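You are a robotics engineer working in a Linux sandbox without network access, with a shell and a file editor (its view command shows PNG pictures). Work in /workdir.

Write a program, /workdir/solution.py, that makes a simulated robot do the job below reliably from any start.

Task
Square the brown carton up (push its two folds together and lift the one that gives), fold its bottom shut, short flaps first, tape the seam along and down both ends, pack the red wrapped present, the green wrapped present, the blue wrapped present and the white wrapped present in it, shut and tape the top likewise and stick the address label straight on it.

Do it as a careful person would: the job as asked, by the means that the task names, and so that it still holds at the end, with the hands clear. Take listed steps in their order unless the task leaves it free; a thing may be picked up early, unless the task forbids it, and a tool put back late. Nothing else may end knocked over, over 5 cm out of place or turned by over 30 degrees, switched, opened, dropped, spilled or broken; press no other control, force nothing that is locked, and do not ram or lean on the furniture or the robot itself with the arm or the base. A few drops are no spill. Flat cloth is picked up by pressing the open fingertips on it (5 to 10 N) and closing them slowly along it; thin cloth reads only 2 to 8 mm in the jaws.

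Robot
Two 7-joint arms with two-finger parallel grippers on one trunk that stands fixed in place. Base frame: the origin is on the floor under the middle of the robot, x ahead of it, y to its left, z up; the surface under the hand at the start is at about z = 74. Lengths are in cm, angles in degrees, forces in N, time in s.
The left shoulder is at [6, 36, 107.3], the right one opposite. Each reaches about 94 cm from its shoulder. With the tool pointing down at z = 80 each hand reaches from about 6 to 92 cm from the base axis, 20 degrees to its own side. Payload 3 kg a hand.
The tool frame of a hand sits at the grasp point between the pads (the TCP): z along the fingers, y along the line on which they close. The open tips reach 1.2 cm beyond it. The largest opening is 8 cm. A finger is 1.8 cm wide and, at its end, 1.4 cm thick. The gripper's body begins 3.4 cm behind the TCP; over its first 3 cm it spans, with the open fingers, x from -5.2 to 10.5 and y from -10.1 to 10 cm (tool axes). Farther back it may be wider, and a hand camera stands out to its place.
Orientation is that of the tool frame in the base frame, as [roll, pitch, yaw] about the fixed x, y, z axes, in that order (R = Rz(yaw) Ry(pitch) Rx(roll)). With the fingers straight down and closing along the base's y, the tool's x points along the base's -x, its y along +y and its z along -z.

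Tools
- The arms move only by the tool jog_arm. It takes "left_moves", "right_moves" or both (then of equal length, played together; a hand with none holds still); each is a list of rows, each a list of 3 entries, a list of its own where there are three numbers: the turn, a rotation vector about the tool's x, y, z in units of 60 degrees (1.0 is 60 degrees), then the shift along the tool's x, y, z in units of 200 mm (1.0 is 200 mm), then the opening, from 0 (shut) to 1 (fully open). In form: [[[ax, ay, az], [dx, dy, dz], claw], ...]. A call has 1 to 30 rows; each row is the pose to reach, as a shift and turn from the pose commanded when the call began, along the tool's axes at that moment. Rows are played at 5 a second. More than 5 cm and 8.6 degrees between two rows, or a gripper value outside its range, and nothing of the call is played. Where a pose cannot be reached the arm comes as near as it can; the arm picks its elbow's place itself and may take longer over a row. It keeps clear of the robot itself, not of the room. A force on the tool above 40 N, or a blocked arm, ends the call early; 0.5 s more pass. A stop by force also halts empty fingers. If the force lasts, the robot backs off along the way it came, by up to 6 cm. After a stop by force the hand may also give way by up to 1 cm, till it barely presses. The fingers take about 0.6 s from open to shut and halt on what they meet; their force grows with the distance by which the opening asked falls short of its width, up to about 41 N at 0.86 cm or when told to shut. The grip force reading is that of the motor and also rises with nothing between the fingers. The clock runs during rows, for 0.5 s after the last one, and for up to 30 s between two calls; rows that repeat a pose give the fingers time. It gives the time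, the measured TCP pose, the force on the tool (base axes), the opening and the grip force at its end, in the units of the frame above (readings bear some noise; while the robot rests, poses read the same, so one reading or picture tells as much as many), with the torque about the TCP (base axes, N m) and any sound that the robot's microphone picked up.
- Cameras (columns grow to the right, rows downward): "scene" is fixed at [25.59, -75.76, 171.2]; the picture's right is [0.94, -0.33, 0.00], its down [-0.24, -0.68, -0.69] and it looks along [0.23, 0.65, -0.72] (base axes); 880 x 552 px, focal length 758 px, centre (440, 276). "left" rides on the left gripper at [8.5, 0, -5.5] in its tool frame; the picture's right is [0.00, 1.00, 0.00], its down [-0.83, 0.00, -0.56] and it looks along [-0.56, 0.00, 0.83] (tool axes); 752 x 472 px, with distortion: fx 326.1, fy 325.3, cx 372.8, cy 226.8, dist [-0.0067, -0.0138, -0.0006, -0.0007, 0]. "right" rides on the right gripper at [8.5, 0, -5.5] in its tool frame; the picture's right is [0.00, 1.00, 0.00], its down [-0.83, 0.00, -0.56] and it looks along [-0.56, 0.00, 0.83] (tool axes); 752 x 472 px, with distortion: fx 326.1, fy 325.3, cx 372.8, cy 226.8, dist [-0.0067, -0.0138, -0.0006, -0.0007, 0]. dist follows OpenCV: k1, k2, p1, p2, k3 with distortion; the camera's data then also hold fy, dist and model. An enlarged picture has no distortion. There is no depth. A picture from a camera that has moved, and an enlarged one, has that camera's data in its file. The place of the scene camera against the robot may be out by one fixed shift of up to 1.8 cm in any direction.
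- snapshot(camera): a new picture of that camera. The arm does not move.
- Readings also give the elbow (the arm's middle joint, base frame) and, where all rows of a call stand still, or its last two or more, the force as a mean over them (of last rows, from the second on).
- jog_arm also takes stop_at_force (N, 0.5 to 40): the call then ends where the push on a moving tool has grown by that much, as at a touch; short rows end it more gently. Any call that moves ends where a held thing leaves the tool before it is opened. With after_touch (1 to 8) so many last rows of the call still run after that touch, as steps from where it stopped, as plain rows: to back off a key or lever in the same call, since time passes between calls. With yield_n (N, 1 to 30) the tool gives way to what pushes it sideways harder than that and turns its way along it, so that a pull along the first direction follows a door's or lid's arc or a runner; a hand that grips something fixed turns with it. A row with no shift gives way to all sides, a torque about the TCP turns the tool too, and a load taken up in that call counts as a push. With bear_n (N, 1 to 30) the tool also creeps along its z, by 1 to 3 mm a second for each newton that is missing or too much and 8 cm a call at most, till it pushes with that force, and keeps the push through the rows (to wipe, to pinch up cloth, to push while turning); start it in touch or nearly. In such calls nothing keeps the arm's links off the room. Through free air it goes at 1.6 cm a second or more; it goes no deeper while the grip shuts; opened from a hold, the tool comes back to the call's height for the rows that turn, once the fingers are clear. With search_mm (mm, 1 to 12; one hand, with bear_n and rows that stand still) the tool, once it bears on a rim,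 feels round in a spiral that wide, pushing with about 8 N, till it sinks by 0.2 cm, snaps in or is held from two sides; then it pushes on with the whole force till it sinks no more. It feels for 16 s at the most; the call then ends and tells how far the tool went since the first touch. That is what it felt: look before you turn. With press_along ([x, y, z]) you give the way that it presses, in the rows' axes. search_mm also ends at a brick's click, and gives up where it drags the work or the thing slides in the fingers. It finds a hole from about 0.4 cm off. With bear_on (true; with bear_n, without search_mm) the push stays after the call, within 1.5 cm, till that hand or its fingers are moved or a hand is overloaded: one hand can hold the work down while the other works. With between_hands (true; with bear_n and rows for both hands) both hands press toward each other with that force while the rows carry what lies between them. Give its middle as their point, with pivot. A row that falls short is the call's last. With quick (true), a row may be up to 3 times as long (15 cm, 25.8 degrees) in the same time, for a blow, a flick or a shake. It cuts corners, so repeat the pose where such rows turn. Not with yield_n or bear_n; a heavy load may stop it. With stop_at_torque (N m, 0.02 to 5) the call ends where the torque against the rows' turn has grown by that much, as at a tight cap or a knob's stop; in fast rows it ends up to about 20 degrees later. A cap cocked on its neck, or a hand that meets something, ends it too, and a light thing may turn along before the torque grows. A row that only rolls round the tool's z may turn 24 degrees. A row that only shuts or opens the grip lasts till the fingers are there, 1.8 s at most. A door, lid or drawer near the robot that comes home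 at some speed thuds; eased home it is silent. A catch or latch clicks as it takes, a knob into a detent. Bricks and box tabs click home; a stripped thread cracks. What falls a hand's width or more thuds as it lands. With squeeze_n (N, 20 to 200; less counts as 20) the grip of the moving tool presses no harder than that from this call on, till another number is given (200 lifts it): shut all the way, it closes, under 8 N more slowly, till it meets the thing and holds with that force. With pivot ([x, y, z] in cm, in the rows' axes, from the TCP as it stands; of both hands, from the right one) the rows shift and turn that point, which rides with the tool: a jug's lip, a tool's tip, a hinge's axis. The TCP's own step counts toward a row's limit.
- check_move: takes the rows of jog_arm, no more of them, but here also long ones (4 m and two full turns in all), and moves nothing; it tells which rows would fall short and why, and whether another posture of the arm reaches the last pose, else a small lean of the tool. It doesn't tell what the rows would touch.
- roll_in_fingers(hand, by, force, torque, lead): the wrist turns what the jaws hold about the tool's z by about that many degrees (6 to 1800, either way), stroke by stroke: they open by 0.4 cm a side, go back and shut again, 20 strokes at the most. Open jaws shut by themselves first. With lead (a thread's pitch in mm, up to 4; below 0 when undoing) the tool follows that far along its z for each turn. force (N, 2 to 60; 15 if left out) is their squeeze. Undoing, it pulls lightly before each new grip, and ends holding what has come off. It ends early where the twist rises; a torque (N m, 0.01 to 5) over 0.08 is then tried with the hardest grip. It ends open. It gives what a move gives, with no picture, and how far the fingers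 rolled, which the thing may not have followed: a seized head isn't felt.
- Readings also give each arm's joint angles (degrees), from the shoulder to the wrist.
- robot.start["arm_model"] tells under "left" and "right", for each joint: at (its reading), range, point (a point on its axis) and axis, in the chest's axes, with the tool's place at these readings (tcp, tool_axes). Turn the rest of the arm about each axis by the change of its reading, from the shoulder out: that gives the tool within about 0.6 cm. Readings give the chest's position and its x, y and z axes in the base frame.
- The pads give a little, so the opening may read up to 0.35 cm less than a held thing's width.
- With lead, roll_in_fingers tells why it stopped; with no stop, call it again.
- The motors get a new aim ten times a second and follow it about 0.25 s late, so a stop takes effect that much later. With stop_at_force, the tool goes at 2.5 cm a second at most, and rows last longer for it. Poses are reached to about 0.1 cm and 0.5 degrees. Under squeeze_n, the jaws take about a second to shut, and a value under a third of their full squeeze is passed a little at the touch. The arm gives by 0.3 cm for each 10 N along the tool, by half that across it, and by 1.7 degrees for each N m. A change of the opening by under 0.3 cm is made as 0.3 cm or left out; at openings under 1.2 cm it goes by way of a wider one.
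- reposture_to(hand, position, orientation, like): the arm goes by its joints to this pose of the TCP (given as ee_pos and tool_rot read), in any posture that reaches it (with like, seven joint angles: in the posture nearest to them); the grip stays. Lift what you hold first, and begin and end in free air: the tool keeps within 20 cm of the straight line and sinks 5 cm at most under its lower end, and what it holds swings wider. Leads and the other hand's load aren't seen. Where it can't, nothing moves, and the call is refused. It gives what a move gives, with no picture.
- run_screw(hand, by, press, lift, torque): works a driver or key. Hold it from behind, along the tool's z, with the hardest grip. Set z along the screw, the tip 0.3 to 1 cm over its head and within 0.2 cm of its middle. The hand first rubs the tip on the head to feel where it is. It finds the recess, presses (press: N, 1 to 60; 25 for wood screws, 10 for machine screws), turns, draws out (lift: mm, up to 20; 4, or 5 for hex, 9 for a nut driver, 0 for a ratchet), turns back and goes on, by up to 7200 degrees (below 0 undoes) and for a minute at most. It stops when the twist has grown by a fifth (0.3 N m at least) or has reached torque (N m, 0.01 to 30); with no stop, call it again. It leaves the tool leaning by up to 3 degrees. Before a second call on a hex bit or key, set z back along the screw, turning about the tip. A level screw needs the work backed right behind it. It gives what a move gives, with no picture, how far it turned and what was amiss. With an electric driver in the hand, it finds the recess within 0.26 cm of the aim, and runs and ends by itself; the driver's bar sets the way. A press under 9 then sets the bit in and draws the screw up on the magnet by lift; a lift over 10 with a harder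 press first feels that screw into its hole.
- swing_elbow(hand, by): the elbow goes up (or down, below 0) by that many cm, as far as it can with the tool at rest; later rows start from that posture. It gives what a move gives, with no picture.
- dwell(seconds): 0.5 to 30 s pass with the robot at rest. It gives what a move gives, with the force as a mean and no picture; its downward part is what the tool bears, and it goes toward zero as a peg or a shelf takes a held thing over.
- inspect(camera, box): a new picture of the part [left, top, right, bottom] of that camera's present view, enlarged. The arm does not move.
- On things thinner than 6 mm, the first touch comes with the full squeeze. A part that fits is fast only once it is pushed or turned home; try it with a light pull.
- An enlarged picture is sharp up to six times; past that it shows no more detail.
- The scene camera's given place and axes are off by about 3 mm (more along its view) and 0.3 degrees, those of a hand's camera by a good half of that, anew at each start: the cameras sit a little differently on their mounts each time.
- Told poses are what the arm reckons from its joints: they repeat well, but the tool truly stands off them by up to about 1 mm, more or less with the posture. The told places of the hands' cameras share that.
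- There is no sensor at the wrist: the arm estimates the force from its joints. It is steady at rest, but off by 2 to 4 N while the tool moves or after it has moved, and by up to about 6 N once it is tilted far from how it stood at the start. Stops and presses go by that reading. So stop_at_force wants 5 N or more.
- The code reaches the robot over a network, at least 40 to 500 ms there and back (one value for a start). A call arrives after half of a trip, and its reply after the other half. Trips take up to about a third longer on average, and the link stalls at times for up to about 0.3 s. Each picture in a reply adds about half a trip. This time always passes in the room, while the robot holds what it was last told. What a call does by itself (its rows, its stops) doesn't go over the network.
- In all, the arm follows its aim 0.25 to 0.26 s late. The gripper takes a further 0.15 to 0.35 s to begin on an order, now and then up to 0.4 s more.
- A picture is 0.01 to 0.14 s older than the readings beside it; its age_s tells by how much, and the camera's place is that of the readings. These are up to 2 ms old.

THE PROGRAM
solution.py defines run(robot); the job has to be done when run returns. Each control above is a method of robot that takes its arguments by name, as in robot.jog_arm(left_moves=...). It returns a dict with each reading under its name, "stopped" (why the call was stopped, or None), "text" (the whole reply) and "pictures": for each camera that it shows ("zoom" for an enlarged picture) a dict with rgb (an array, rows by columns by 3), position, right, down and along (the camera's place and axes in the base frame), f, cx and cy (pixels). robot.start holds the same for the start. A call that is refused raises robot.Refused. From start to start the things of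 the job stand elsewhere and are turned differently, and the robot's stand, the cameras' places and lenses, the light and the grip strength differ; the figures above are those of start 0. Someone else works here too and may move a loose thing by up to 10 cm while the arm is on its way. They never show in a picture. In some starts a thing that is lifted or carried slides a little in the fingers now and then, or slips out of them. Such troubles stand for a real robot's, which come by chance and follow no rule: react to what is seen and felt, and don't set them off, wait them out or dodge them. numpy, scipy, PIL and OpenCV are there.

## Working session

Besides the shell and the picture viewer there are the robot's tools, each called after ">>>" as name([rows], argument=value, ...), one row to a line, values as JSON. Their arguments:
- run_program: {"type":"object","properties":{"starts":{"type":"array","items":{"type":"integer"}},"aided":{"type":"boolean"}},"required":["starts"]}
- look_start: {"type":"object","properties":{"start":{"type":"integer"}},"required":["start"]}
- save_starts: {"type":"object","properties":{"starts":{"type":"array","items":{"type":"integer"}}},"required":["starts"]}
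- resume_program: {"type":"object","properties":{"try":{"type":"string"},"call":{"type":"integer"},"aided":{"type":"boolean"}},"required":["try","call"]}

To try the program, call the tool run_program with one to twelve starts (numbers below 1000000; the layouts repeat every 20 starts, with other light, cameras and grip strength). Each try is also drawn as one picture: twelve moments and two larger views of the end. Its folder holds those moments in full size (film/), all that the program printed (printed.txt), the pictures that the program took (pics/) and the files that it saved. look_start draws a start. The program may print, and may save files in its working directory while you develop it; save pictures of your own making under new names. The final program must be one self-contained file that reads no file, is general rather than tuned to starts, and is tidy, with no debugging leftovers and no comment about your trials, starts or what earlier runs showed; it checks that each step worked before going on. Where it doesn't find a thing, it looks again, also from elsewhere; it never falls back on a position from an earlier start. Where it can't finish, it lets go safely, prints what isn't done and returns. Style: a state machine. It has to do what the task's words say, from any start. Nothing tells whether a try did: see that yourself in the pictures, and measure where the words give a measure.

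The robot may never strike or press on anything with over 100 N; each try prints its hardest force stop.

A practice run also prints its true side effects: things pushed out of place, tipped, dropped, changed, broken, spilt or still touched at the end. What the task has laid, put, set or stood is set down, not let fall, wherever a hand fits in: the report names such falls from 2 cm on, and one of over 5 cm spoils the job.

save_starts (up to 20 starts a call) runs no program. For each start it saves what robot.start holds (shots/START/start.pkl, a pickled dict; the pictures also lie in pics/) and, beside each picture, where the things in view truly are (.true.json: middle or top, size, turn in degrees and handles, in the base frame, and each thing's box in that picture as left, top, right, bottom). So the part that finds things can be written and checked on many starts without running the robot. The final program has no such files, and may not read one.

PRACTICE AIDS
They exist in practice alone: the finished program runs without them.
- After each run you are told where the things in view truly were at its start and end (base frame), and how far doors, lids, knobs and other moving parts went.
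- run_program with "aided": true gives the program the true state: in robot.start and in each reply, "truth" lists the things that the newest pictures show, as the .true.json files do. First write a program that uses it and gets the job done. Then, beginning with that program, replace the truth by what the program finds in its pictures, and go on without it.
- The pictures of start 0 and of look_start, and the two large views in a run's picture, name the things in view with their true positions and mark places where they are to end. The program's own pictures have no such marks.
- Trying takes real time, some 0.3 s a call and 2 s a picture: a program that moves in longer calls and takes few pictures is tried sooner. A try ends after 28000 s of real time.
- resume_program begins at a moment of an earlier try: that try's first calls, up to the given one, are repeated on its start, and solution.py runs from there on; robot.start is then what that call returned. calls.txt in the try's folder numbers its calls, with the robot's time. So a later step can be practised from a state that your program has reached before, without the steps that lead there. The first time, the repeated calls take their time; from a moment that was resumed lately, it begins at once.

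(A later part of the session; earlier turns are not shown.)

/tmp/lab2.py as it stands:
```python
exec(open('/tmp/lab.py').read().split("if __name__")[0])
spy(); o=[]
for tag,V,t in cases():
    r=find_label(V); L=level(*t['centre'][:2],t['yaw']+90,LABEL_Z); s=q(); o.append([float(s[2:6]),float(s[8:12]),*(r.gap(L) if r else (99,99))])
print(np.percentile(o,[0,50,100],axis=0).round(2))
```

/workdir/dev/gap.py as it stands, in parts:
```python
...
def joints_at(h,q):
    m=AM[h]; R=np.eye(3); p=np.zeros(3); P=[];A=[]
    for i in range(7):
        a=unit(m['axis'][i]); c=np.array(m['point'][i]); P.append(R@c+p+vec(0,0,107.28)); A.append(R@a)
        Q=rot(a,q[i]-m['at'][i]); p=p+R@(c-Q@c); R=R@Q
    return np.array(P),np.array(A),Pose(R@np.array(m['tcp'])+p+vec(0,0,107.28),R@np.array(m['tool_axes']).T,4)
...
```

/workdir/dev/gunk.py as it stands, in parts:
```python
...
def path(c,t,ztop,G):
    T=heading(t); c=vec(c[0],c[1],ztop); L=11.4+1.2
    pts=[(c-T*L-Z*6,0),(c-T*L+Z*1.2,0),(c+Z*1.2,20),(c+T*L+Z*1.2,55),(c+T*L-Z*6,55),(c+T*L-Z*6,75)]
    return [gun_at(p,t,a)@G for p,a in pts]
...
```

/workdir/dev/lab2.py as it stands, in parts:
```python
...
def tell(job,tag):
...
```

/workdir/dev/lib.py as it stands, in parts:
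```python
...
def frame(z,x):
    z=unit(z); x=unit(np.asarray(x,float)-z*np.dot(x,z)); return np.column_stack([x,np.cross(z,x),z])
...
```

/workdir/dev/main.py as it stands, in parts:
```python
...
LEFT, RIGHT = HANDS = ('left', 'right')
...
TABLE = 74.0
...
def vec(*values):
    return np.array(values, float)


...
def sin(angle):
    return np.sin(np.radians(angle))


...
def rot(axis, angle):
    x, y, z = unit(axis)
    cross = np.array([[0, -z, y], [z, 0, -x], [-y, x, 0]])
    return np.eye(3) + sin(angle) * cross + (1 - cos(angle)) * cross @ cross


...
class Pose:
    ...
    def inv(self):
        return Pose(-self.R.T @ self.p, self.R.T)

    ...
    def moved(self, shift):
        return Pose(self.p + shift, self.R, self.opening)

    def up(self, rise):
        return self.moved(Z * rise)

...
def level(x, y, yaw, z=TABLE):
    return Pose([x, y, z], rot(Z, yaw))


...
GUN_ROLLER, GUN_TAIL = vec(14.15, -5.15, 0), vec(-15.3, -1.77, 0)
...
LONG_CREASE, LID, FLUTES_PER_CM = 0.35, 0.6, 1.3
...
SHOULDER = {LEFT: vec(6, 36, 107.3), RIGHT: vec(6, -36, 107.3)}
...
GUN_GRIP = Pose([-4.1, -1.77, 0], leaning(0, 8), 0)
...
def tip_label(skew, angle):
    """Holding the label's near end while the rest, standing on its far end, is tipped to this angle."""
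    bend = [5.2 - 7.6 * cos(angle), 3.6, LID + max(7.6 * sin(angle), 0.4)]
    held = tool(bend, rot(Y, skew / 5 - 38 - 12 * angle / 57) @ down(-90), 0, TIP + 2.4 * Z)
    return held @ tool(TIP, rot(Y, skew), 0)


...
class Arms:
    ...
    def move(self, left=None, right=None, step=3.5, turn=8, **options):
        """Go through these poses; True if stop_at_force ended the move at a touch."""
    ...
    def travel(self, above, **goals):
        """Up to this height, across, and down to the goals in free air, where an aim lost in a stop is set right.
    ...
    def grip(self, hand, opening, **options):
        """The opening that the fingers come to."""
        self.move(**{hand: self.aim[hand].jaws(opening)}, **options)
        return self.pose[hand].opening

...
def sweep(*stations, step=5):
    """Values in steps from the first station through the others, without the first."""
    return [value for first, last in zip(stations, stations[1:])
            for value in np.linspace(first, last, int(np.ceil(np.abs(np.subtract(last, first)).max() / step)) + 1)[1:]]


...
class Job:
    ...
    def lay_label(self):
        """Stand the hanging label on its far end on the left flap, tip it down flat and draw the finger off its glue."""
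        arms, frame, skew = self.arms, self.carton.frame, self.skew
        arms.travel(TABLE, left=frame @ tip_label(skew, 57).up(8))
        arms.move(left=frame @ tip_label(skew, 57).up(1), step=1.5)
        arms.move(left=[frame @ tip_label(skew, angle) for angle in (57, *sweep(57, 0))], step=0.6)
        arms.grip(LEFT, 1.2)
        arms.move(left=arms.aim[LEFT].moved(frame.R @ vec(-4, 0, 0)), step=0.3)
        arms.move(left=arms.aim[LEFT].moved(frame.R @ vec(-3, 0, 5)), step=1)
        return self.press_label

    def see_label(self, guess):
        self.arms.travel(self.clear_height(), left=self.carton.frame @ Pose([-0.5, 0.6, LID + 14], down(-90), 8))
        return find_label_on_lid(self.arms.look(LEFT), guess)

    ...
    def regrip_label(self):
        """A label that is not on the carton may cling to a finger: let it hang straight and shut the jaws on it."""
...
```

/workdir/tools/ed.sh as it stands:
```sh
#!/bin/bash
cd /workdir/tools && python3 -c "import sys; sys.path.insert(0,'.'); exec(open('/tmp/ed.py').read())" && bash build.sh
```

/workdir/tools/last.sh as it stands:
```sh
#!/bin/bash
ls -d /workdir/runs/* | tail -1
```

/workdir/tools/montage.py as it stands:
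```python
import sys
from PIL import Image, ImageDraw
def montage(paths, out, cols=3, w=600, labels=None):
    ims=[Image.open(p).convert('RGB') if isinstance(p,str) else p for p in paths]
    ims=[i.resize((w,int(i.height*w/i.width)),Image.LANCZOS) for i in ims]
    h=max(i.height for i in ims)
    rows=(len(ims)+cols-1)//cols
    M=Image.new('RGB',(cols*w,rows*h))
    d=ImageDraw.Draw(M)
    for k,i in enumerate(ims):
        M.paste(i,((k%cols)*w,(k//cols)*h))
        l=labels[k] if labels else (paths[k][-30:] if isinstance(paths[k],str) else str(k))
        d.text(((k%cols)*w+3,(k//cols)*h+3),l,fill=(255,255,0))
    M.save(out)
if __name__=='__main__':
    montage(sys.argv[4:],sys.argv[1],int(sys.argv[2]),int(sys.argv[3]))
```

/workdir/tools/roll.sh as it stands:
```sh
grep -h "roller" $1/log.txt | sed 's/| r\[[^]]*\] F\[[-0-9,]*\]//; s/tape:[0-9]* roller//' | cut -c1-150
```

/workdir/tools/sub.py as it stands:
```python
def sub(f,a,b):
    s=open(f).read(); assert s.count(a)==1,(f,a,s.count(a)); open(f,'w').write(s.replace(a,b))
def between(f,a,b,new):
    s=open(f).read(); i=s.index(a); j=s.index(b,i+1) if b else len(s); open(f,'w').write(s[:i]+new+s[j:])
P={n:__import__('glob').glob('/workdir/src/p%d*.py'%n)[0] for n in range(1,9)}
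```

View /workdir/view/m.png

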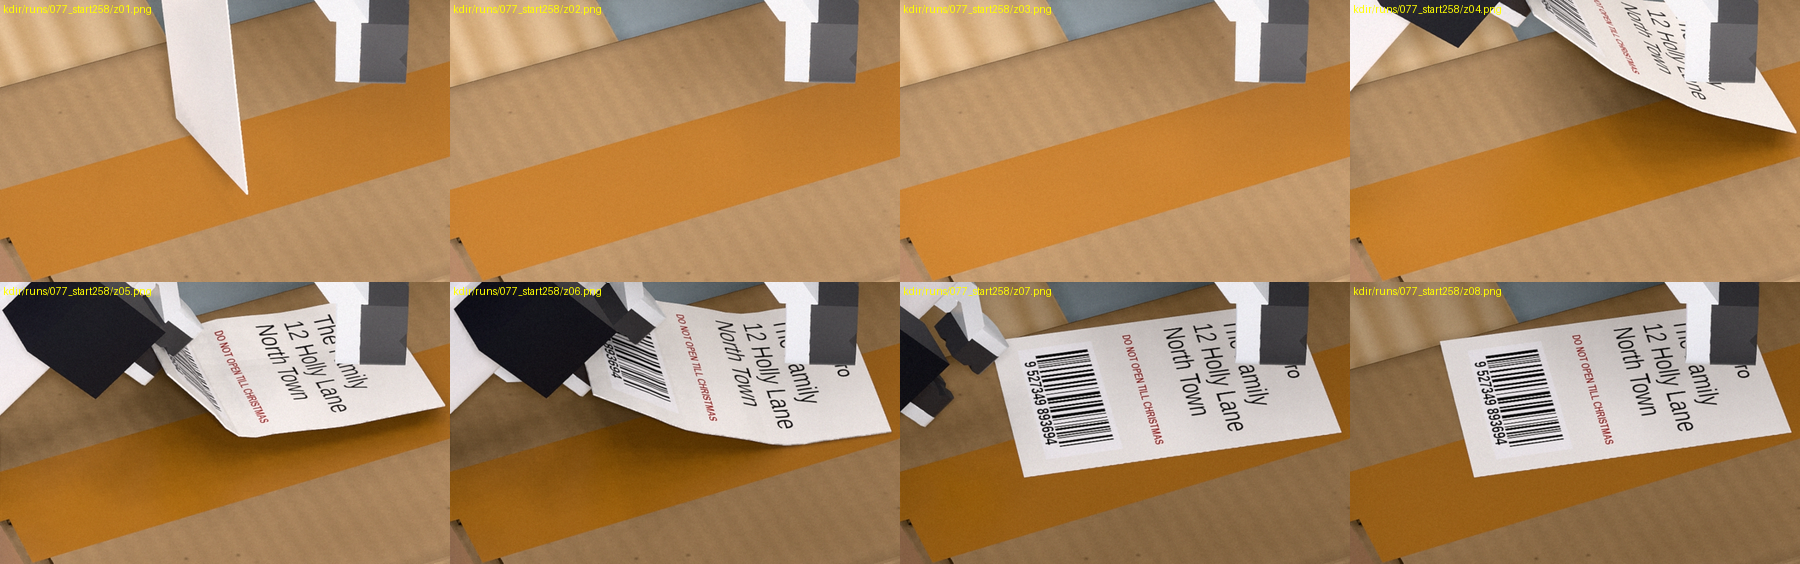

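```bash
cd /workdir; cat > /tmp/ed.py <<'E'
from sub import *
sub(P[5],'LID + max(7.6 * sin(angle), 0.4)]','LID + 7.6 * sin(angle)]')
sub(P[5],'rot(Y, skew / 5 - 38 - 12 * angle / 57)','rot(Y, np.interp(angle, (0, 57), (-20, skew / 5 - 50)))')
sub(P[8],'''        arms.move(left=arms.aim[LEFT].moved(frame.R @ vec(-4, 0, 0)), step=0.3)
''','''        arms.move(left=[arms.aim[LEFT].moved(frame.R @ vec(-back, 0, -1)) for back in (1.3, 4.5)], step=0.3)
''')
E
tools/ed.sh; cat > solution.py <<'E'
import sys; sys.path.insert(0,'/workdir/dev')
import lab2
from main import *
def exp(job,arms,frame,skew,tell):
    job.see_label(frame @ level(-0.5, 3.6, 0, LID))
    job.regrip_label()
    arms.travel(TABLE,left=frame @ tip_label(skew, 57).up(8)); tell('hang')
    arms.move(left=frame @ tip_label(skew, 57).up(1), step=1.5)
    arms.move(left=[frame @ tip_label(skew, angle) for angle in (57, *sweep(57, 14))], step=0.6); tell('14')
    arms.move(left=[frame @ tip_label(skew, angle) for angle in sweep(14, 7)], step=0.6); tell('7')
    arms.move(left=[frame @ tip_label(skew, angle) for angle in sweep(7, 0)], step=0.6); tell('0')
    arms.grip(LEFT, 1.2); tell('open')
    arms.move(left=arms.aim[LEFT].moved(frame.R @ vec(-1.3, 0, -1)), step=0.3); tell('back')
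    arms.move(left=arms.aim[LEFT].moved(frame.R @ vec(-3.2, 0, 0)), step=0.3); tell('back')
    arms.move(left=arms.aim[LEFT].moved(frame.R @ vec(-3, 0, 5)), step=1); tell('up')
def run(robot): lab2.run(robot,exp)
E
```

```text
(no output)
```

>>> resume_program(try="runs/074_start258", call=354, aided=true)

```text
start 258: the program ran to its end; ended at 723 s after 25 calls; force stops 0; side effects: none; picture: runs/078_start258/film.png
truly, at the start (base frame, cm): brown carton middle [51.5, -1.0, 74.2], turned -90.0 degrees; wrapped present middle [41.5, 24.4, 76.5], turned 91.0 degrees; brown carton inside top [47.0, -1.0, 81.8], turned -90.0 degrees; wrapped present middle [41.9, 34.4, 76.7], turned 84.0 degrees; wrapped present middle [49.9, 24.2, 76.2], turned 86.0 degrees; wrapped present middle [50.3, 34.2, 76.4], turned 93.0 degrees; address label middle [65.4, 24.5, 81.5], turned -90.0 degrees; brown carton left top flap middle [60.0, 2.5, 74.8], turned to 0.0 degrees (shut 90.0, open 0.0); brown carton front top flap middle [60.4, -1.0, 74.2], turned to 0.0 degrees (shut 90.0, open 0.0); brown carton left wall middle [51.5, 2.5, 74.8], turned to 2.0 degrees (shut 90.0, open 0.0); brown carton back top flap middle [60.4, -16.0, 75.1], turned to 0.0 degrees (shut 90.0, open 0.0); brown carton back wall middle [51.5, -16.0, 75.1], turned to 178.0 degrees (shut 90.0, open 0.0); brown carton left bottom flap middle [43.0, 2.5, 74.8], turned to 0.0 degrees (shut 90.0, open 0.0); brown carton right top flap middle [60.0, -19.5, 74.4], turned to -0.0 degrees (shut 90.0, open 0.0); brown carton front bottom flap middle [42.6, -1.0, 74.2], turned to 0.0 degrees (shut 90.0, open 0.0); brown carton right wall middle [51.5, -19.5, 74.4], turned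 to 2.0 degrees (shut 90.0, open 0.0)
truly, at the end (base frame, cm): brown carton middle [51.6, 10.9, 79.2], turned 2.0 degrees; address label middle [51.7, 6.9, 84.5], turned -87.0 degrees; brown carton left top flap middle [44.9, 3.1, 83.9], turned to 89.9 degrees (shut 90.0, open 0.0); brown carton front top flap middle [51.8, 7.0, 84.3], turned to 90.2 degrees (shut 90.0, open 0.0); brown carton left wall middle [41.1, 2.7, 79.2], turned to 87.4 degrees (shut 90.0, open 0.0); brown carton back top flap middle [52.7, -0.6, 84.3], turned to 90.2 degrees (shut 90.0, open 0.0); brown carton right top flap middle [59.6, 3.3, 83.9], turned to 89.9 degrees (shut 90.0, open 0.0); brown carton back wall middle [52.9, -4.5, 79.2], turned to 92.6 degrees (shut 90.0, open 0.0); brown carton right wall middle [63.4, 3.6, 79.2], turned to 87.4 degrees (shut 90.0, open 0.0); present board middle [45.9, 29.3, 74.4], turned 88.0 degrees; label feeder middle [68.0, 24.5, 77.7], turned -90.0 degrees; red tape gun middle [53.9, -38.2, 76.9], turned 10.0 degrees; carton leaflet middle [84.5, -3.5, 87.3], turned -90.0 degrees
truly, parts that move: brown carton left top flap turns from 90 (shut) to 0 (open) degrees: 0 at the start, 0 to 89.9 on the way, 89.9 at the end; brown carton front top flap turns from 90 (shut) to 0 (open) degrees: 0 at the start, 0 to 90.2 on the way, 90.2 at the end; brown carton left wall turns from 90 (shut) to 0 (open) degrees: 2 at the start, 2 to 87.4 on the way, 87.4 at the end; brown carton back top flap turns from 90 (shut) to 0 (open) degrees: 0 at the start, 0 to 90.2 on the way, 90.2 at the end; brown carton back wall turns from 90 (shut) to 0 (open) degrees: 178 at the start, 92.6 to 178 on the way, 92.6 at the end; brown carton left bottom flap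 turns from 90 (shut) to 0 (open) degrees: 0 at the start, 0 to 0 on the way, 0 at the end; brown carton right top flap turns from 90 (shut) to 0 (open) degrees: -0 at the start, -0 to 89.9 on the way, 89.9 at the end; brown carton front bottom flap turns from 90 (shut) to 0 (open) degrees: 0 at the start, 0 to 90 on the way, 90 at the end
```

```bash
cd /workdir; cat $(tools/last.sh)/brief.txt;  python3 tools/montage.py view/m.png 4 450 $(ls $(tools/last.sh)/z0[1-8].png)
```

```text
>lay_label #354 t690 
 #359 find_label_on_lid  NONE true[48.0,5.0,93.2]-81.0 tilt91 tilt91
>regrip_label #359 t696 
1 hang K [1.8,4.7,12.8] z [8.0,17.5] tilt 51 yaw13 F [3,1,-1]
2 14 K [0.6,4.3,3.0] z [-0.0,6.2] tilt 27 yaw8 F [-1,0,-1]
3 7 K [0.6,4.1,2.7] z [-0.0,5.4] tilt 18 yaw7 F [0,0,2]
4 0 K [0.8,3.4,1.9] z [-0.1,3.9] tilt 3 yaw1 F [0,1,0]
5 open K [0.3,3.4,1.7] z [-0.0,3.5] tilt 0 yaw2 F [1,-2,0]
6 back K [-0.4,3.3,1.2] z [-0.0,2.5] tilt 0 yaw2 F [0,0,0]
7 back K [-0.8,3.3,-0.0] z [-0.0,-0.0] tilt 0 yaw2 F [1,0,-2]
8 up K [-0.8,3.3,-0.0] z [-0.0,-0.0] tilt 0 yaw2 F [0,-1,-2]
END #379 t723 real120 elbow33/59 margin(23, 'lJ4#378') done9
```

View /workdir/view/m.png

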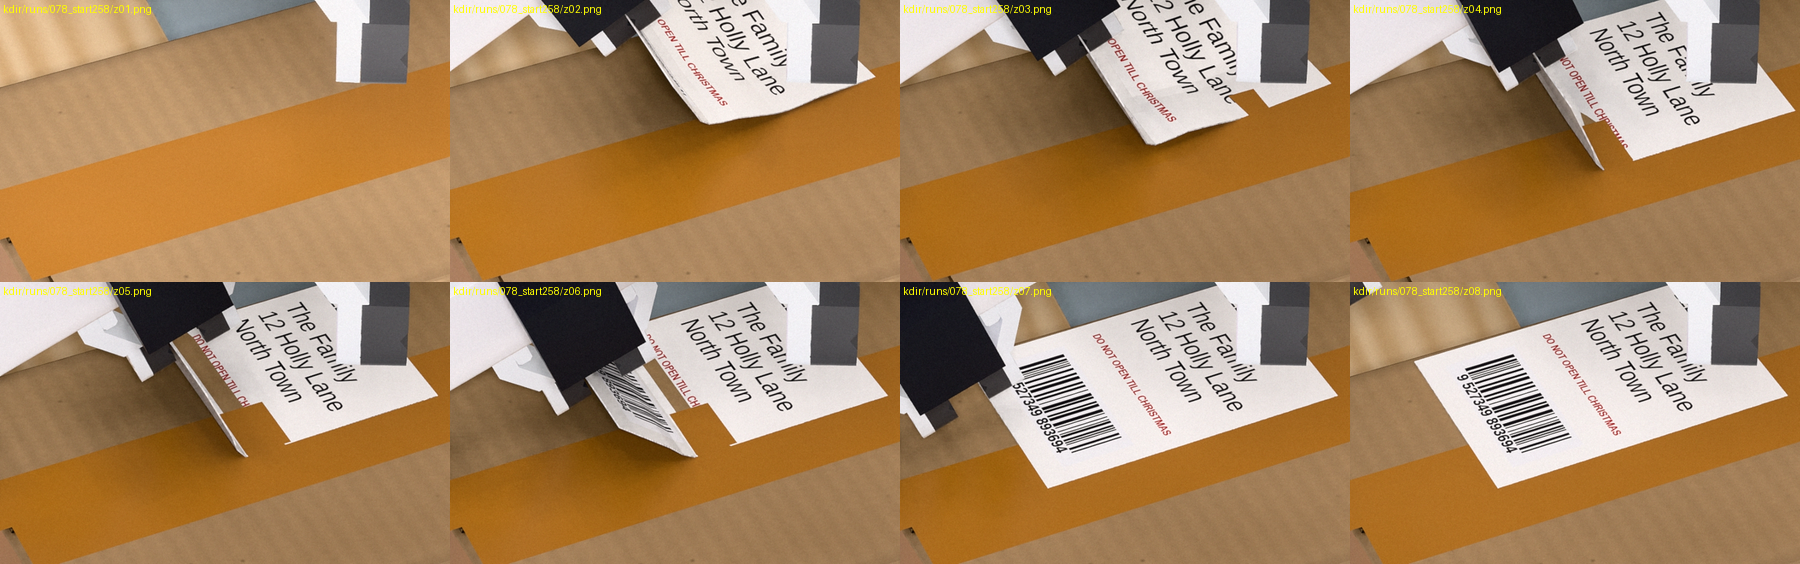

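```bash
cd /workdir; for s in 259 197 192; do echo == $s; grep "roll_on_wall\|^== >tape\|TROUBLE" runs/074_start$s/log.txt | sed 's/roll_on_wall:[0-9]* run_tape://; s/| r\[[^ ]* F[^ ]*//; s/ q\[[^ ]*//' | cut -c1-130 | head -44; done
```

```text
== 259
== >tape #114 t207 
#117 t219  1687 roller[9.12,-0.08,0.46]FK[7,5,-7]M[0.19,-0.63,0.38]  o2.59 g22 heard:rip, rip
#118 t221  1687 roller[12.47,0.03,-0.53]FK[4,6,-5]M[0.32,0.02,0.51]  o2.21 g21
#135 t260  1700 roller[-10.99,0.02,-1.63]FK[2,4,-7]M[0.41,0.36,0.6]  o2.85 g22
#136 t261  1700 roller[-12.99,-0.06,-5.47]FK[2,5,-6]M[0.03,0.24,0.52]  o2.85 g22
#137 t267  1700 roller[-10.88,-0.0,-0.78]FK[-5,6,-6]M[0.41,0.96,0.71]  o2.85 g22 heard:rip
#138 t269  1700 roller[-12.97,0.06,-5.38]FK[2,4,-7]M[0.43,0.2,0.49]  o2.85 g22
== TROUBLE #153 check_taped the tape does not reach far down both ends
== >tape #168 t322 
#171 t335  1687 roller[9.14,-0.13,0.56]FK[6,4,-6]M[0.05,-0.46,0.39]  o2.59 g21 heard:rip, rip
#172 t336  1687 roller[12.54,-0.18,-0.4]FK[4,4,-5]M[0.07,-0.16,0.37]  o2.21 g22
#189 t376  1700 roller[-10.93,0.02,-1.66]FK[2,4,-5]M[0.14,0.49,0.61]  o2.85 g22
#190 t377  1700 roller[-12.89,0.05,-5.47]FK[2,5,-6]M[0.25,0.53,0.5]  o2.82 g22 heard:snap
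#191 t383  1700 roller[-10.78,0.07,-0.74]FK[-4,5,-6]M[0.43,0.9,0.51]  o2.82 g22 heard:rip
#192 t385  1700 roller[-12.85,0.03,-5.41]FK[1,4,-6]M[0.18,0.34,0.35]  o2.82 g22
== TROUBLE #203 check_taped the tape does not reach far down both ends
== >tape #219 t435 
#222 t448  1687 roller[9.26,0.05,0.38]FK[6,5,-7]M[0.33,-0.6,0.25]  o2.59 g22 heard:rip, rip
#223 t449  1687 roller[12.36,-0.05,-0.53]FK[3,6,-6]M[0.17,-0.22,0.45]  o2.24 g22
#240 t488  1700 roller[-11.03,-0.09,-1.48]FK[2,4,-4]M[0.0,0.39,0.72]  o2.85 g22
#241 t490  1700 roller[-13.03,-0.02,-5.41]FK[2,3,-5]M[0.14,0.39,0.61]  o2.82 g21 heard:snap
#242 t495  1700 roller[-10.8,0.04,-0.6]FK[-4,4,-5]M[0.24,0.97,0.44]  o2.82 g22 heard:rip
#243 t497  1700 roller[-13.08,-0.07,-5.34]FK[2,4,-4]M[0.18,0.34,0.52]  o2.82 g22
== >tape #451 t869 
#454 t883  1687 roller[9.23,-0.25,0.21]FK[5,5,-6]M[0.05,-0.62,0.36]  o2.59 g22 heard:rip, snap, rip, rip
#455 t885  1687 roller[12.33,-0.14,-0.62]FK[2,5,-5]M[0.38,-0.17,0.26]  o2.24 g22
#472 t924  1700 roller[-11.33,-0.1,-1.96]FK[-6,5,-5]M[0.08,1.0,0.64]  o2.56 g21 heard:rip, rip, snap, rip
#473 t926  1700 roller[-13.0,-0.12,-5.58]FK[1,4,-6]M[0.18,0.41,0.38]  o2.56 g22
== 197
== >tape #105 t213 
#108 t225  1687 roller[11.47,-0.15,-0.32]FK[4,-1,-7]M[0.47,-1.33,-0.43]  o2.28 g34 heard:rip, rip
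#109 t226  1687 roller[12.32,0.02,-0.48]FK[0,-2,-6]M[0.29,-0.49,-0.34]  o2.2 g34
#126 t267  1700 roller[-11.64,0.03,-3.7]FK[-1,0,-4]M[0.2,0.02,-0.03]  o2.56 g33
#127 t268  1700 roller[-12.78,-0.0,-5.51]FK[-1,0,-5]M[0.24,0.06,0.04]  o2.56 g34
#128 t273  1700 roller[-11.3,0.03,-2.78]FK[-5,-2,-3]M[0.16,0.39,-0.12]  o2.56 g34 heard:snap, rip
#129 t275  1700 roller[-12.79,-0.03,-5.59]FK[-1,-1,-4]M[0.21,0.01,-0.04]  o2.56 g34
== TROUBLE #139 check_taped the tape does not reach far down both ends
== >tape #154 t324 
== TROUBLE #155 tape stopped in row 17 (right hand): the held thing left the tool
== TROUBLE #187 fetch_gun the tape gun had to be moved
== >tape #224 t455 
#227 t468  1687 roller[11.49,-0.06,-0.21]FK[4,0,-8]M[0.41,-1.15,-0.21]  o2.24 g34 heard:rip, rip
#228 t469  1687 roller[12.23,0.0,-0.46]FK[-1,-1,-7]M[0.49,-0.22,-0.31]  o2.2 g34
#245 t509  1700 roller[-12.02,0.36,-4.07]FK[-10,-1,-3]M[0.12,0.64,-0.16]  o2.32 g34 heard:rip, rip
#246 t511  1700 roller[-12.68,0.02,-5.59]FK[-2,-1,-5]M[0.15,0.02,-0.23]  o2.32 g35
== TROUBLE #288 pack stopped in row 2 (left hand): the arm was blocked (forearm on something outside)
== TROUBLE #304 pack stopped in row 2 (left hand): the arm was blocked (forearm on something outside)
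== TROUBLE #318 pack stopped in row 2 (left hand): the arm was blocked (forearm on something outside)
== TROUBLE #333 pack stopped in row 2 (left hand): the arm was blocked (forearm on something outside)
== TROUBLE #348 pack stopped in row 2 (left hand): the arm was blocked (forearm on something outside)
== TROUBLE #364 pack stopped in row 2 (left hand): the arm was blocked (forearm on something outside)
== TROUBLE #380 pack stopped in row 2 (left hand): the arm was blocked (forearm on something outside)
== TROUBLE #396 pack stopped in row 2 (left hand): the arm was blocked (forearm on something outside)
== TROUBLE #412 pack stopped in row 2 (left hand): the arm was blocked (forearm on something outside)
== 192
== >tape #108 t201 
#111 t214  1687 roller[11.61,-0.25,-0.26]FK[9,1,-5]M[0.45,-1.04,-0.02]  o2.24 g39 heard:rip, rip
#112 t215  1687 roller[12.26,-0.05,-0.55]FK[3,1,-5]M[0.3,0.12,0.21]  o2.21 g38
#129 t255  1700 roller[-11.74,0.09,-4.58]FK[-10,4,-3]M[0.3,1.25,0.3]  o2.21 g39 heard:rip, rip
#130 t257  1700 roller[-12.07,-0.07,-5.87]FK[1,1,-6]M[0.39,0.51,0.09]  o2.21 g39
== >tape #347 t648 
#350 t660  1687 roller[11.53,-0.06,0.01]FK[8,4,-3]M[0.33,-0.65,0.0]  o2.21 g39 heard:rip, snap, rip, rip
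#351 t661  1687 roller[12.3,-0.02,-0.42]FK[3,3,-6]M[0.31,0.29,0.21]  o2.21 g39
#368 t702  1700 roller[-11.69,0.28,-4.56]FK[-11,0,-6]M[0.43,1.6,0.23]  o2.35 g39
#369 t704  1700 roller[-11.99,-0.06,-5.92]FK[1,1,-6]M[0.32,0.6,0.02]  o2.35 g39
#370 t709  1700 roller[-11.2,0.37,-3.49]FK[-12,1,-3]M[0.13,1.53,0.37]  o2.41 g39
#371 t710  1700 roller[-12.01,-0.02,-6.02]FK[1,2,-5]M[0.18,0.53,0.03]  o2.41 g39
== TROUBLE #375 tape the tape did not stick to the wall
== >tape #394 t758 
#397 t771  1687 roller[11.26,-0.0,0.07]FK[6,0,-3]M[0.31,-0.26,0.07]  o2.21 g39 heard:rip, snap, rip, rip
#398 t772  1687 roller[12.3,-0.0,-0.37]FK[3,2,-6]M[0.46,0.28,0.14]  o2.21 g39
#415 t813  1700 roller[-11.6,0.19,-4.64]FK[-9,2,-3]M[0.14,1.6,0.41]  o2.31 g39 heard:rip, rip, snap, rip
#416 t814  1700 roller[-11.97,0.0,-5.94]FK[2,2,-6]M[0.34,0.58,0.16]  o2.31 g39
```

```bash
cd /workdir; grep "^#1\(1[7-9]\|[23][0-9]\|4[0-4]\) " runs/074_start259/log.txt | sed 's/| r\[[^ ]* F[^ ]*//; s/ q\[[^ ]*//; s/the force on the tool changed by as much.*/touch/' | cut -c1-150; echo; for r in runs/06[4-7]_* runs/074_*; do python3 - $r <<'E'
import sys,re
r=sys.argv[1]; o=[]; cur=None
for l in open(r+'/log.txt'):
    if 'roll_on_wall' in l:
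        m=re.search(r'roller\[([^,]*),.*FK\[(-?\d+),.* o([\d.]+) g(\d+)',l)
        if float(m[1])<0: cur.append((int(m[2]),float(m[3]),l.count('rip'),int(m[4])))
    if l.startswith('== >tape'): cur=[]; o.append(cur)
bad=[c for c in o if len(c)>2 or (c and c[0][1]>2.5)]
if bad: print(r[5:8],r[-3:],*['g%d '%c[0][3]+' '.join('%dN/%.2f/%d'%(c[i][0]-c[i+1][0],c[i+1][1],c[i][2]) for i in range(0,len(c)-1,2)) for c in bad],sep=' | ')
E
done
```

```text
#117 t219  roll_on_wall:1638 run_tape:1687 roller[9.12,-0.08,0.46]FK[7,5,-7]M[0.19,-0.63,0.38]  o2.59 g22 heard:rip, rip
#118 t221  roll_on_wall:1640 run_tape:1687 roller[12.47,0.03,-0.53]FK[4,6,-5]M[0.32,0.02,0.51]  o2.21 g21
#119 t223  roll_onto_lid:1649 run_tape:1688 roller[12.43,-0.0,2.64]FK[3,5,-6]M[0.45,0.13,0.29]  o2.21 g22
#120 t224  roll_onto_lid:1651 run_tape:1688 roller[10.02,0.02,2.57]FK[3,6,-5]M[0.2,0.12,0.49]  o2.21 g22
#121 t226  roll_onto_lid:1654 run_tape:1688 roller[9.97,0.04,1.96]FK[3,5,-5]M[0.08,0.22,0.6]  o2.21 g22 stopped in row 5 (right hand): touch
#122 t227  run_tape:1689 tape:1673 | l[44.4,-14.1,93.3] F[4,1,9] o4.83 g0
#123 t228  roll_on_lid:1661 run_tape:1690 roller[9.98,0.05,1.91]FK[2,4,4]M[-0.02,0.38,0.47]  o2.21 g22
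#124 t229  roll_on_lid:1661 run_tape:1690 roller[8.07,0.11,1.92]FK[3,6,1]M[0.26,0.07,0.57]  o2.21 g22 heard:rip
#125 t230  roll_on_lid:1661 run_tape:1690 roller[4.03,0.07,1.91]FK[4,4,6]M[0.39,0.36,0.45]  o2.21 g22 heard:rip
#126 t233  run_tape:1692 tape:1673 | l[42.2,-8.4,96.2] F[0,0,-1] o4.83 g0
#127 t236  run_tape:1693 tape:1673 | l[50.8,1.3,103.4] F[1,0,1] o4.83 g0 heard:rip
#128 t238  roll_on_lid:1661 run_tape:1694 roller[1.0,0.05,1.87]FK[4,5,2]M[0.33,0.08,0.73]  o2.21 g22 heard:rip
#129 t240  roll_on_lid:1661 run_tape:1694 roller[-1.97,0.09,1.88]FK[5,6,3]M[0.43,-0.07,0.73]  o2.21 g22 heard:rip
#130 t243  roll_on_lid:1661 run_tape:1694 roller[-6.03,0.06,1.81]FK[2,5,2]M[0.33,-0.09,0.67]  o2.21 g22 heard:rip
#131 t246  roll_on_lid:1661 run_tape:1694 roller[-9.13,-0.0,1.75]FK[2,4,3]M[0.05,-0.45,0.47]  o2.21 g22 heard:rip
#132 t247  run_tape:1695 tape:1673 | l[53.5,-6.3,94.3] F[1,1,1] o4.83 g0
#133 t249  run_tape:1696 tape:1673 | l[53.6,-6.3,93.4] F[-4,0,12] o4.83 g0
#134 t256  run_tape:1698 tape:1673 roller[-13.95,-0.03,-1.74]FK[8,6,-2]M[0.1,0.82,0.52]  o3.01 g22 heard:rip, snap
#135 t260  roll_on_wall:1638 run_tape:1700 roller[-10.99,0.02,-1.63]FK[2,4,-7]M[0.41,0.36,0.6]  o2.85 g22
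#136 t261  roll_on_wall:1640 run_tape:1700 roller[-12.99,-0.06,-5.47]FK[2,5,-6]M[0.03,0.24,0.52]  o2.85 g22
#137 t267  roll_on_wall:1638 run_tape:1700 roller[-10.88,-0.0,-0.78]FK[-5,6,-6]M[0.41,0.96,0.71]  o2.85 g22 heard:rip
#138 t269  roll_on_wall:1640 run_tape:1700 roller[-12.97,0.06,-5.38]FK[2,4,-7]M[0.43,0.2,0.49]  o2.85 g22
#139 t271  run_tape:1702 tape:1673 roller[-12.67,-0.01,-5.2]FK[2,6,-5]M[0.02,0.33,0.67]  o2.62 g22
#140 t272  run_tape:1702 tape:1673 roller[-12.64,-0.05,-5.18]FK[2,6,-5]M[0.15,0.45,0.59]  o2.56 g22
#141 t273  run_tape:1702 tape:1673 roller[-12.7,-0.03,-5.19]FK[2,5,-6]M[0.39,0.51,0.55]  o2.5 g22
#142 t274  run_tape:1702 tape:1673 roller[-12.89,0.03,-5.09]FK[-3,5,-1]M[-0.14,0.42,0.49]  o2.5 g22
#143 t275  run_tape:1702 tape:1673 roller[-13.12,0.13,-4.92]FK[-10,4,6]M[0.05,0.56,0.51]  o2.5 g22
#144 t278  run_tape:1705 tape:1673 roller[-14.99,-11.88,-3.22]FK[2,3,-7]M[0.19,0.24,0.44]  o2.21 g22 heard:snap

064 | 141 | g34 -5N/2.41/0 -8N/2.47/0
064 | 143 | g21 -3N/2.60/3 | g21 -5N/2.63/3
064 | 144 | g36 -7N/2.30/0 -9N/2.27/0
064 | 145 | g26 -7N/2.51/2 | g26 6N/2.60/2
064 | 146 | g31 -6N/2.46/1 -8N/2.50/2 | g31 -9N/2.56/3
064 | 148 | g44 -10N/2.23/1 -14N/2.23/0
065 | 166 | g27 -7N/2.52/3
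065 | 176 | g24 -8N/2.57/2 | g25 -7N/2.54/2
065 | 177 | g25 -9N/2.52/2 | g26 -7N/2.55/3
066 | 181 | g26 -8N/2.53/3
066 | 182 | g22 -8N/2.66/2 | g22 -7N/2.66/3
066 | 186 | g25 -7N/2.58/3
067 | 195 | g24 -6N/2.55/2 | g24 -6N/2.61/0 -8N/2.61/0
067 | 197 | g34 1N/2.52/0 -8N/2.52/1 | g34 0N/2.48/0 -6N/2.48/2 | g34 -4N/2.48/0 -11N/2.48/3
067 | 206 | g24 -9N/2.52/3 | g24 -8N/2.63/3
074 | 192 | g39 -12N/2.35/0 -13N/2.41/0
074 | 195 | g24 -4N/2.55/3 | g24 -3N/2.52/2
074 | 197 | g33 0N/2.56/0 -4N/2.56/1
074 | 258 | g24 -7N/2.65/2 | g24 -6N/2.58/3
074 | 259 | g22 0N/2.85/0 -7N/2.85/1 | g22 0N/2.82/0 -5N/2.82/1 | g22 0N/2.82/0 -6N/2.82/1 | g21 -7N/2.56/3
```

```bash
cd /workdir; python3 - <<'E'
import sys,re,glob
rows=[]
for r in sorted(glob.glob('runs/06[4-7]_*')+glob.glob('runs/074_*')):
    L=[l for l in open(r+'/log.txt') if l[0]=='#']
    for i,l in enumerate(L):
        if 'roll_on_wall' in l and 'roller[-' in l and 'roll_on_wall' not in L[i-1] and 'roller' in L[i-1]:
            g=lambda l: re.search(r'roller\[([^,]*),[^,]*,([^\]]*)\]FK\[(-?\d+),(-?\d+),(-?\d+).* o([\d.]+) g(\d+)',l)
            a,b,c=g(L[i-1]),g(l),g(L[i+1])
            if not c: continue
            rows.append((float(a[6]),'%s %s g%s F(%d,%d) %s -> %dN o%s rips%d'%(r[5:8],r[-3:],a[7],int(a[3])-int(c[3]),int(a[5])-int(c[5]),'snap' if 'snap' in L[i-1] else '',int(b[3])-int(c[3]),b[6],l.count('rip'))))
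rows.sort(reverse=True); print(len(rows))
for x in rows[:34]: print(*x)
print('low rips'); 
for x in rows[34:]:
    if x[1][-1] in '01': print(*x)
E
```

```text
119
3.37 064 141 g33 F(14,9) snap -> -5N o2.41 rips0
3.01 074 259 g22 F(6,4) snap -> 0N o2.85 rips0
2.94 074 259 g22 F(6,2)  -> 0N o2.85 rips0
2.85 074 259 g22 F(6,0)  -> 0N o2.85 rips0
2.84 064 141 g33 F(7,3)  -> -9N o2.39 rips2
2.75 064 146 g31 F(7,1)  -> -6N o2.46 rips1
2.56 074 197 g34 F(9,2)  -> 0N o2.56 rips0
2.56 064 148 g44 F(9,1)  -> -10N o2.23 rips1
2.52 067 197 g34 F(11,-3)  -> 1N o2.52 rips0
2.48 067 197 g34 F(10,0)  -> 0N o2.48 rips0
2.48 067 197 g34 F(-1,2)  -> -4N o2.48 rips0
2.32 074 197 g34 F(1,1)  -> -8N o2.32 rips2
2.31 064 146 g31 F(0,-2)  -> -9N o2.56 rips3
2.24 065 177 g25 F(1,2)  -> -7N o2.55 rips3
2.23 064 144 g36 F(2,2)  -> -7N o2.34 rips0
2.22 074 195 g24 F(-1,1)  -> -3N o2.52 rips2
2.21 074 259 g22 F(-1,1)  -> -7N o2.56 rips3
2.21 074 201 g45 F(1,1)  -> -10N o2.25 rips3
2.21 074 201 g45 F(-1,0)  -> -10N o2.29 rips2
2.21 074 192 g39 F(1,1)  -> -11N o2.21 rips2
2.21 074 192 g39 F(0,-1)  -> -11N o2.31 rips3
2.21 074 192 g38 F(0,-1)  -> -12N o2.35 rips0
2.21 067 209 g28 F(1,0)  -> -7N o2.42 rips3
2.21 067 209 g28 F(0,0)  -> -8N o2.48 rips3
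2.21 067 206 g24 F(-2,0)  -> -9N o2.52 rips3
2.21 067 206 g23 F(1,1)  -> -8N o2.63 rips3
2.21 067 201 g45 F(1,0)  -> -9N o2.23 rips3
2.21 067 192 g40 F(1,0)  -> -10N o2.31 rips3
2.21 067 192 g39 F(1,-1)  -> -9N o2.21 rips3
2.21 066 185 g32 F(2,3)  -> -8N o2.26 rips2
2.21 066 185 g32 F(0,0)  -> -9N o2.31 rips2
2.21 066 184 g28 F(0,1)  -> -7N o2.42 rips3
2.21 066 184 g28 F(0,1)  -> -7N o2.42 rips2
2.21 066 182 g22 F(3,2)  -> -7N o2.66 rips3
low rips
2.19 067 195 g24 F(1,1)  -> -6N o2.76 rips0
```

```bash
cd /workdir; cat > /tmp/t.py <<'E'
import sys,re,glob; sys.path.insert(0,'/workdir/dev')
from gap import *
rows=[]
for r in sorted(glob.glob('runs/06[4-7]_*')+glob.glob('runs/074_*')):
    L=[l for l in open(r+'/log.txt') if l[0]=='#']
    for i,l in enumerate(L):
        if 'roll_on_wall' in l and 'roller[-' in l and 'roll_on_wall' not in L[i-1] and 'roller' in L[i-1]:
            g=lambda l: re.search(r'roller\[([^,]*),[^,]*,([^\]]*)\]FK\[(-?\d+),(-?\d+),(-?\d+).* o([\d.]+) g(\d+) q(\S*)',l)
            a,c=g(L[i-1]),g(L[i+1])
            if not c: continue
            q=eval(a[8]); P,A,T=joints_at(RIGHT,q); G=T@GUN_GRIP.inv(); tail=G@GUN_TAIL
            d=tail-SHOULDER[RIGHT]; ax=A[1]
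            rows.append((round(np.hypot(*d[:2]),1),'%s %s o%s Fx%d'%(r[5:8],r[-3:],a[6],int(a[3])-int(c[3])),'z%.0f'%d[2],'along J2 %.0f'%(d@ax),'q',q[:3],np.round(d[:2])))
rows.sort(key=lambda r:r[0])
for x in rows[:30]: print(*x)
E
python3 /tmp/t.py; grep -n "GUN_TAIL" src/*.py
```

```text
5.7 064 145 o2.2 Fx1 z-10 along J2 3 q [-27, 10, -6] [ 6. -0.]
7.4 064 141 o2.84 Fx7 z-2 along J2 5 q [2, -11, -27] [5. 5.]
7.6 064 141 o3.37 Fx14 z-2 along J2 6 q [-3, -12, -23] [5. 6.]
7.6 064 151 o2.2 Fx1 z-10 along J2 6 q [-27, 10, 6] [7. 3.]
7.8 064 146 o2.31 Fx0 z-9 along J2 7 q [-45, 10, 16] [7. 3.]
8.2 074 196 o2.2 Fx1 z-10 along J2 5 q [-6, 10, -16] [7. 4.]
8.7 067 196 o2.2 Fx2 z-10 along J2 6 q [-10, 10, -14] [8. 4.]
8.7 067 197 o2.48 Fx-1 z-9 along J2 9 q [-28, 6, 8] [5. 7.]
8.8 067 208 o2.2 Fx1 z-10 along J2 8 q [-40, 10, 10] [8. 4.]
9.0 066 184 o2.21 Fx0 z-9 along J2 7 q [-25, 11, 4] [8. 4.]
9.2 065 165 o2.21 Fx1 z-10 along J2 8 q [-30, 10, 1] [8. 4.]
9.2 066 181 o2.2 Fx1 z-10 along J2 -6 q [-27, 14, -12] [ 4. -9.]
9.2 074 201 o2.21 Fx-1 z-10 along J2 7 q [6, 7, -17] [5. 8.]
9.2 074 251 o2.2 Fx-1 z-10 along J2 6 q [-11, 10, -11] [8. 5.]
9.3 066 185 o2.21 Fx0 z-10 along J2 9 q [-34, 8, 5] [8. 5.]
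9.3 066 186 o2.2 Fx0 z-10 along J2 0 q [-36, 14, 2] [ 8. -5.]
9.4 065 168 o2.21 Fx-2 z-9 along J2 9 q [-64, 8, 34] [7. 6.]
9.6 064 144 o2.23 Fx2 z-2 along J2 6 q [-28, -3, 2] [9. 2.]
9.6 067 206 o2.21 Fx1 z-10 along J2 8 q [-20, 9, -7] [8. 6.]
9.6 074 195 o2.22 Fx-1 z-10 along J2 9 q [-36, 11, 20] [8. 6.]
9.6 074 248 o2.2 Fx1 z-10 along J2 9 q [-39, 8, 11] [7. 6.]
9.7 065 177 o2.24 Fx1 z-9 along J2 10 q [-30, 6, 11] [5. 8.]
9.8 065 176 o2.2 Fx0 z-9 along J2 -3 q [-36, 14, -3] [ 5. -8.]
10.0 064 148 o2.56 Fx9 z-2 along J2 8 q [-15, -6, -6] [8. 6.]
10.1 065 169 o2.18 Fx1 z-10 along J2 6 q [-23, 11, -9] [10.  2.]
10.1 074 246 o2.2 Fx2 z-10 along J2 8 q [-22, 9, -6] [8. 6.]
10.2 065 166 o2.2 Fx2 z-9 along J2 -3 q [-38, 15, 0] [ 6. -8.]
10.3 066 191 o2.2 Fx3 z-10 along J2 9 q [-79, 13, 50] [8. 6.]
10.5 064 144 o2.2 Fx2 z-2 along J2 5 q [-20, -2, -5] [10.  2.]
10.6 064 146 o2.75 Fx7 z-2 along J2 9 q [-16, -7, -4] [8. 7.]
src/p3_things.py:19:GUN_ROLLER, GUN_TAIL = vec(14.15, -5.15, 0), vec(-15.3, -1.77, 0)
src/p6_scene.py:157:            handle, wrist = place @ guns[3] @ GUN_TAIL, place @ frame @ on_long_flaps(90) @ WRIST
```

```bash
cd /workdir; sed -i 's/for x in rows\[:30\]: print(\*x)/for x in [x for x in rows if x[2] in ("z-2","z-1","z-3","z-4") and x[0]<17 or float(x[1].split()[2][1:])>2.3]: print(*x)/' /tmp/t.py; python3 /tmp/t.py
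```

```text
7.4 064 141 o2.84 Fx7 z-2 along J2 5 q [2, -11, -27] [5. 5.]
7.6 064 141 o3.37 Fx14 z-2 along J2 6 q [-3, -12, -23] [5. 6.]
7.8 064 146 o2.31 Fx0 z-9 along J2 7 q [-45, 10, 16] [7. 3.]
8.7 067 197 o2.48 Fx-1 z-9 along J2 9 q [-28, 6, 8] [5. 7.]
9.6 064 144 o2.23 Fx2 z-2 along J2 6 q [-28, -3, 2] [9. 2.]
10.0 064 148 o2.56 Fx9 z-2 along J2 8 q [-15, -6, -6] [8. 6.]
10.5 064 144 o2.2 Fx2 z-2 along J2 5 q [-20, -2, -5] [10.  2.]
10.6 064 146 o2.75 Fx7 z-2 along J2 9 q [-16, -7, -4] [8. 7.]
11.2 065 166 o2.2 Fx1 z-2 along J2 9 q [-28, -4, 2] [10.  5.]
11.8 067 199 o2.2 Fx0 z-2 along J2 10 q [-17, -8, 1] [8. 8.]
11.9 065 168 o2.21 Fx0 z-2 along J2 11 q [-19, -10, -2] [8. 8.]
12.0 067 197 o2.52 Fx11 z-2 along J2 12 q [-26, -9, 10] [8. 9.]
12.1 067 206 o2.21 Fx-2 z-2 along J2 11 q [-20, -8, 4] [9. 9.]
12.1 074 197 o2.56 Fx9 z-2 along J2 12 q [-26, -9, 9] [8. 9.]
12.2 066 181 o2.2 Fx1 z-2 along J2 10 q [-6, -8, -10] [8. 9.]
12.3 067 201 o2.21 Fx1 z-2 along J2 9 q [-6, -7, -10] [9. 8.]
12.3 074 259 o2.85 Fx6 z-2 along J2 12 q [-29, -10, 14] [ 8. 10.]
12.5 065 161 o2.2 Fx-2 z-2 along J2 10 q [-5, -7, -10] [9. 9.]
12.6 067 208 o2.2 Fx0 z-2 along J2 10 q [-17, -6, -4] [10.  8.]
12.7 074 248 o2.2 Fx0 z-2 along J2 11 q [-17, -9, -3] [9. 9.]
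12.8 064 151 o2.2 Fx3 z-3 along J2 11 q [-15, -5, 0] [10.  9.]
12.8 065 164 o2.2 Fx0 z-2 along J2 11 q [-32, -2, 11] [12.  5.]
12.9 074 259 o3.01 Fx6 z-2 along J2 13 q [-36, -13, 23] [ 7. 11.]
13.0 067 196 o2.2 Fx-1 z-2 along J2 10 q [-9, -6, -6] [10.  9.]
13.0 074 201 o2.21 Fx1 z-2 along J2 10 q [-7, -6, -9] [9. 9.]
13.0 074 259 o2.94 Fx6 z-2 along J2 13 q [-32, -11, 18] [ 8. 10.]
13.1 066 188 o2.2 Fx0 z-2 along J2 12 q [-19, -8, 0] [ 9. 10.]
13.1 067 209 o2.21 Fx1 z-2 along J2 11 q [-25, -5, 3] [11.  7.]
13.1 074 196 o2.2 Fx0 z-2 along J2 10 q [-9, -5, -6] [10.  8.]
13.1 074 251 o2.2 Fx0 z-2 along J2 12 q [-15, -7, 1] [ 9. 10.]
13.5 065 176 o2.2 Fx0 z-2 along J2 11 q [-13, -6, -3] [11.  9.]
13.6 066 189 o2.2 Fx1 z-2 along J2 12 q [-23, -5, 4] [11.  8.]
13.6 066 191 o2.2 Fx0 z-2 along J2 12 q [-15, -8, 1] [ 9. 10.]
13.6 067 197 o2.48 Fx10 z-2 along J2 13 q [-29, -12, 14] [ 8. 11.]
13.9 074 197 o2.32 Fx1 z-2 along J2 14 q [-29, -14, 16] [ 7. 12.]
14.1 064 149 o2.2 Fx2 z-2 along J2 12 q [-23, -6, 4] [11.  9.]
14.2 066 186 o2.2 Fx0 z-2 along J2 14 q [-20, -12, 4] [ 9. 11.]
14.7 064 150 o2.21 Fx-1 z-2 along J2 14 q [-33, -7, 20] [10. 11.]
14.7 065 169 o2.18 Fx1 z-2 along J2 13 q [-24, -4, 6] [12.  9.]
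14.9 065 177 o2.21 Fx-2 z-2 along J2 13 q [-12, -9, 0] [ 9. 12.]
15.0 066 185 o2.21 Fx2 z-2 along J2 13 q [-7, -8, -2] [ 9. 12.]
15.3 065 165 o2.21 Fx1 z-2 along J2 15 q [-27, -7, 17] [10. 12.]
15.5 064 145 o2.2 Fx1 z-2 along J2 15 q [-25, -9, 19] [ 9. 13.]
15.6 066 190 o2.2 Fx0 z-2 along J2 14 q [-17, -7, 4] [11. 11.]
15.9 074 246 o2.2 Fx0 z-2 along J2 15 q [-22, -8, 8] [11. 12.]
16.4 065 179 o2.2 Fx-1 z-2 along J2 16 q [-11, -16, 10] [ 5. 16.]
```

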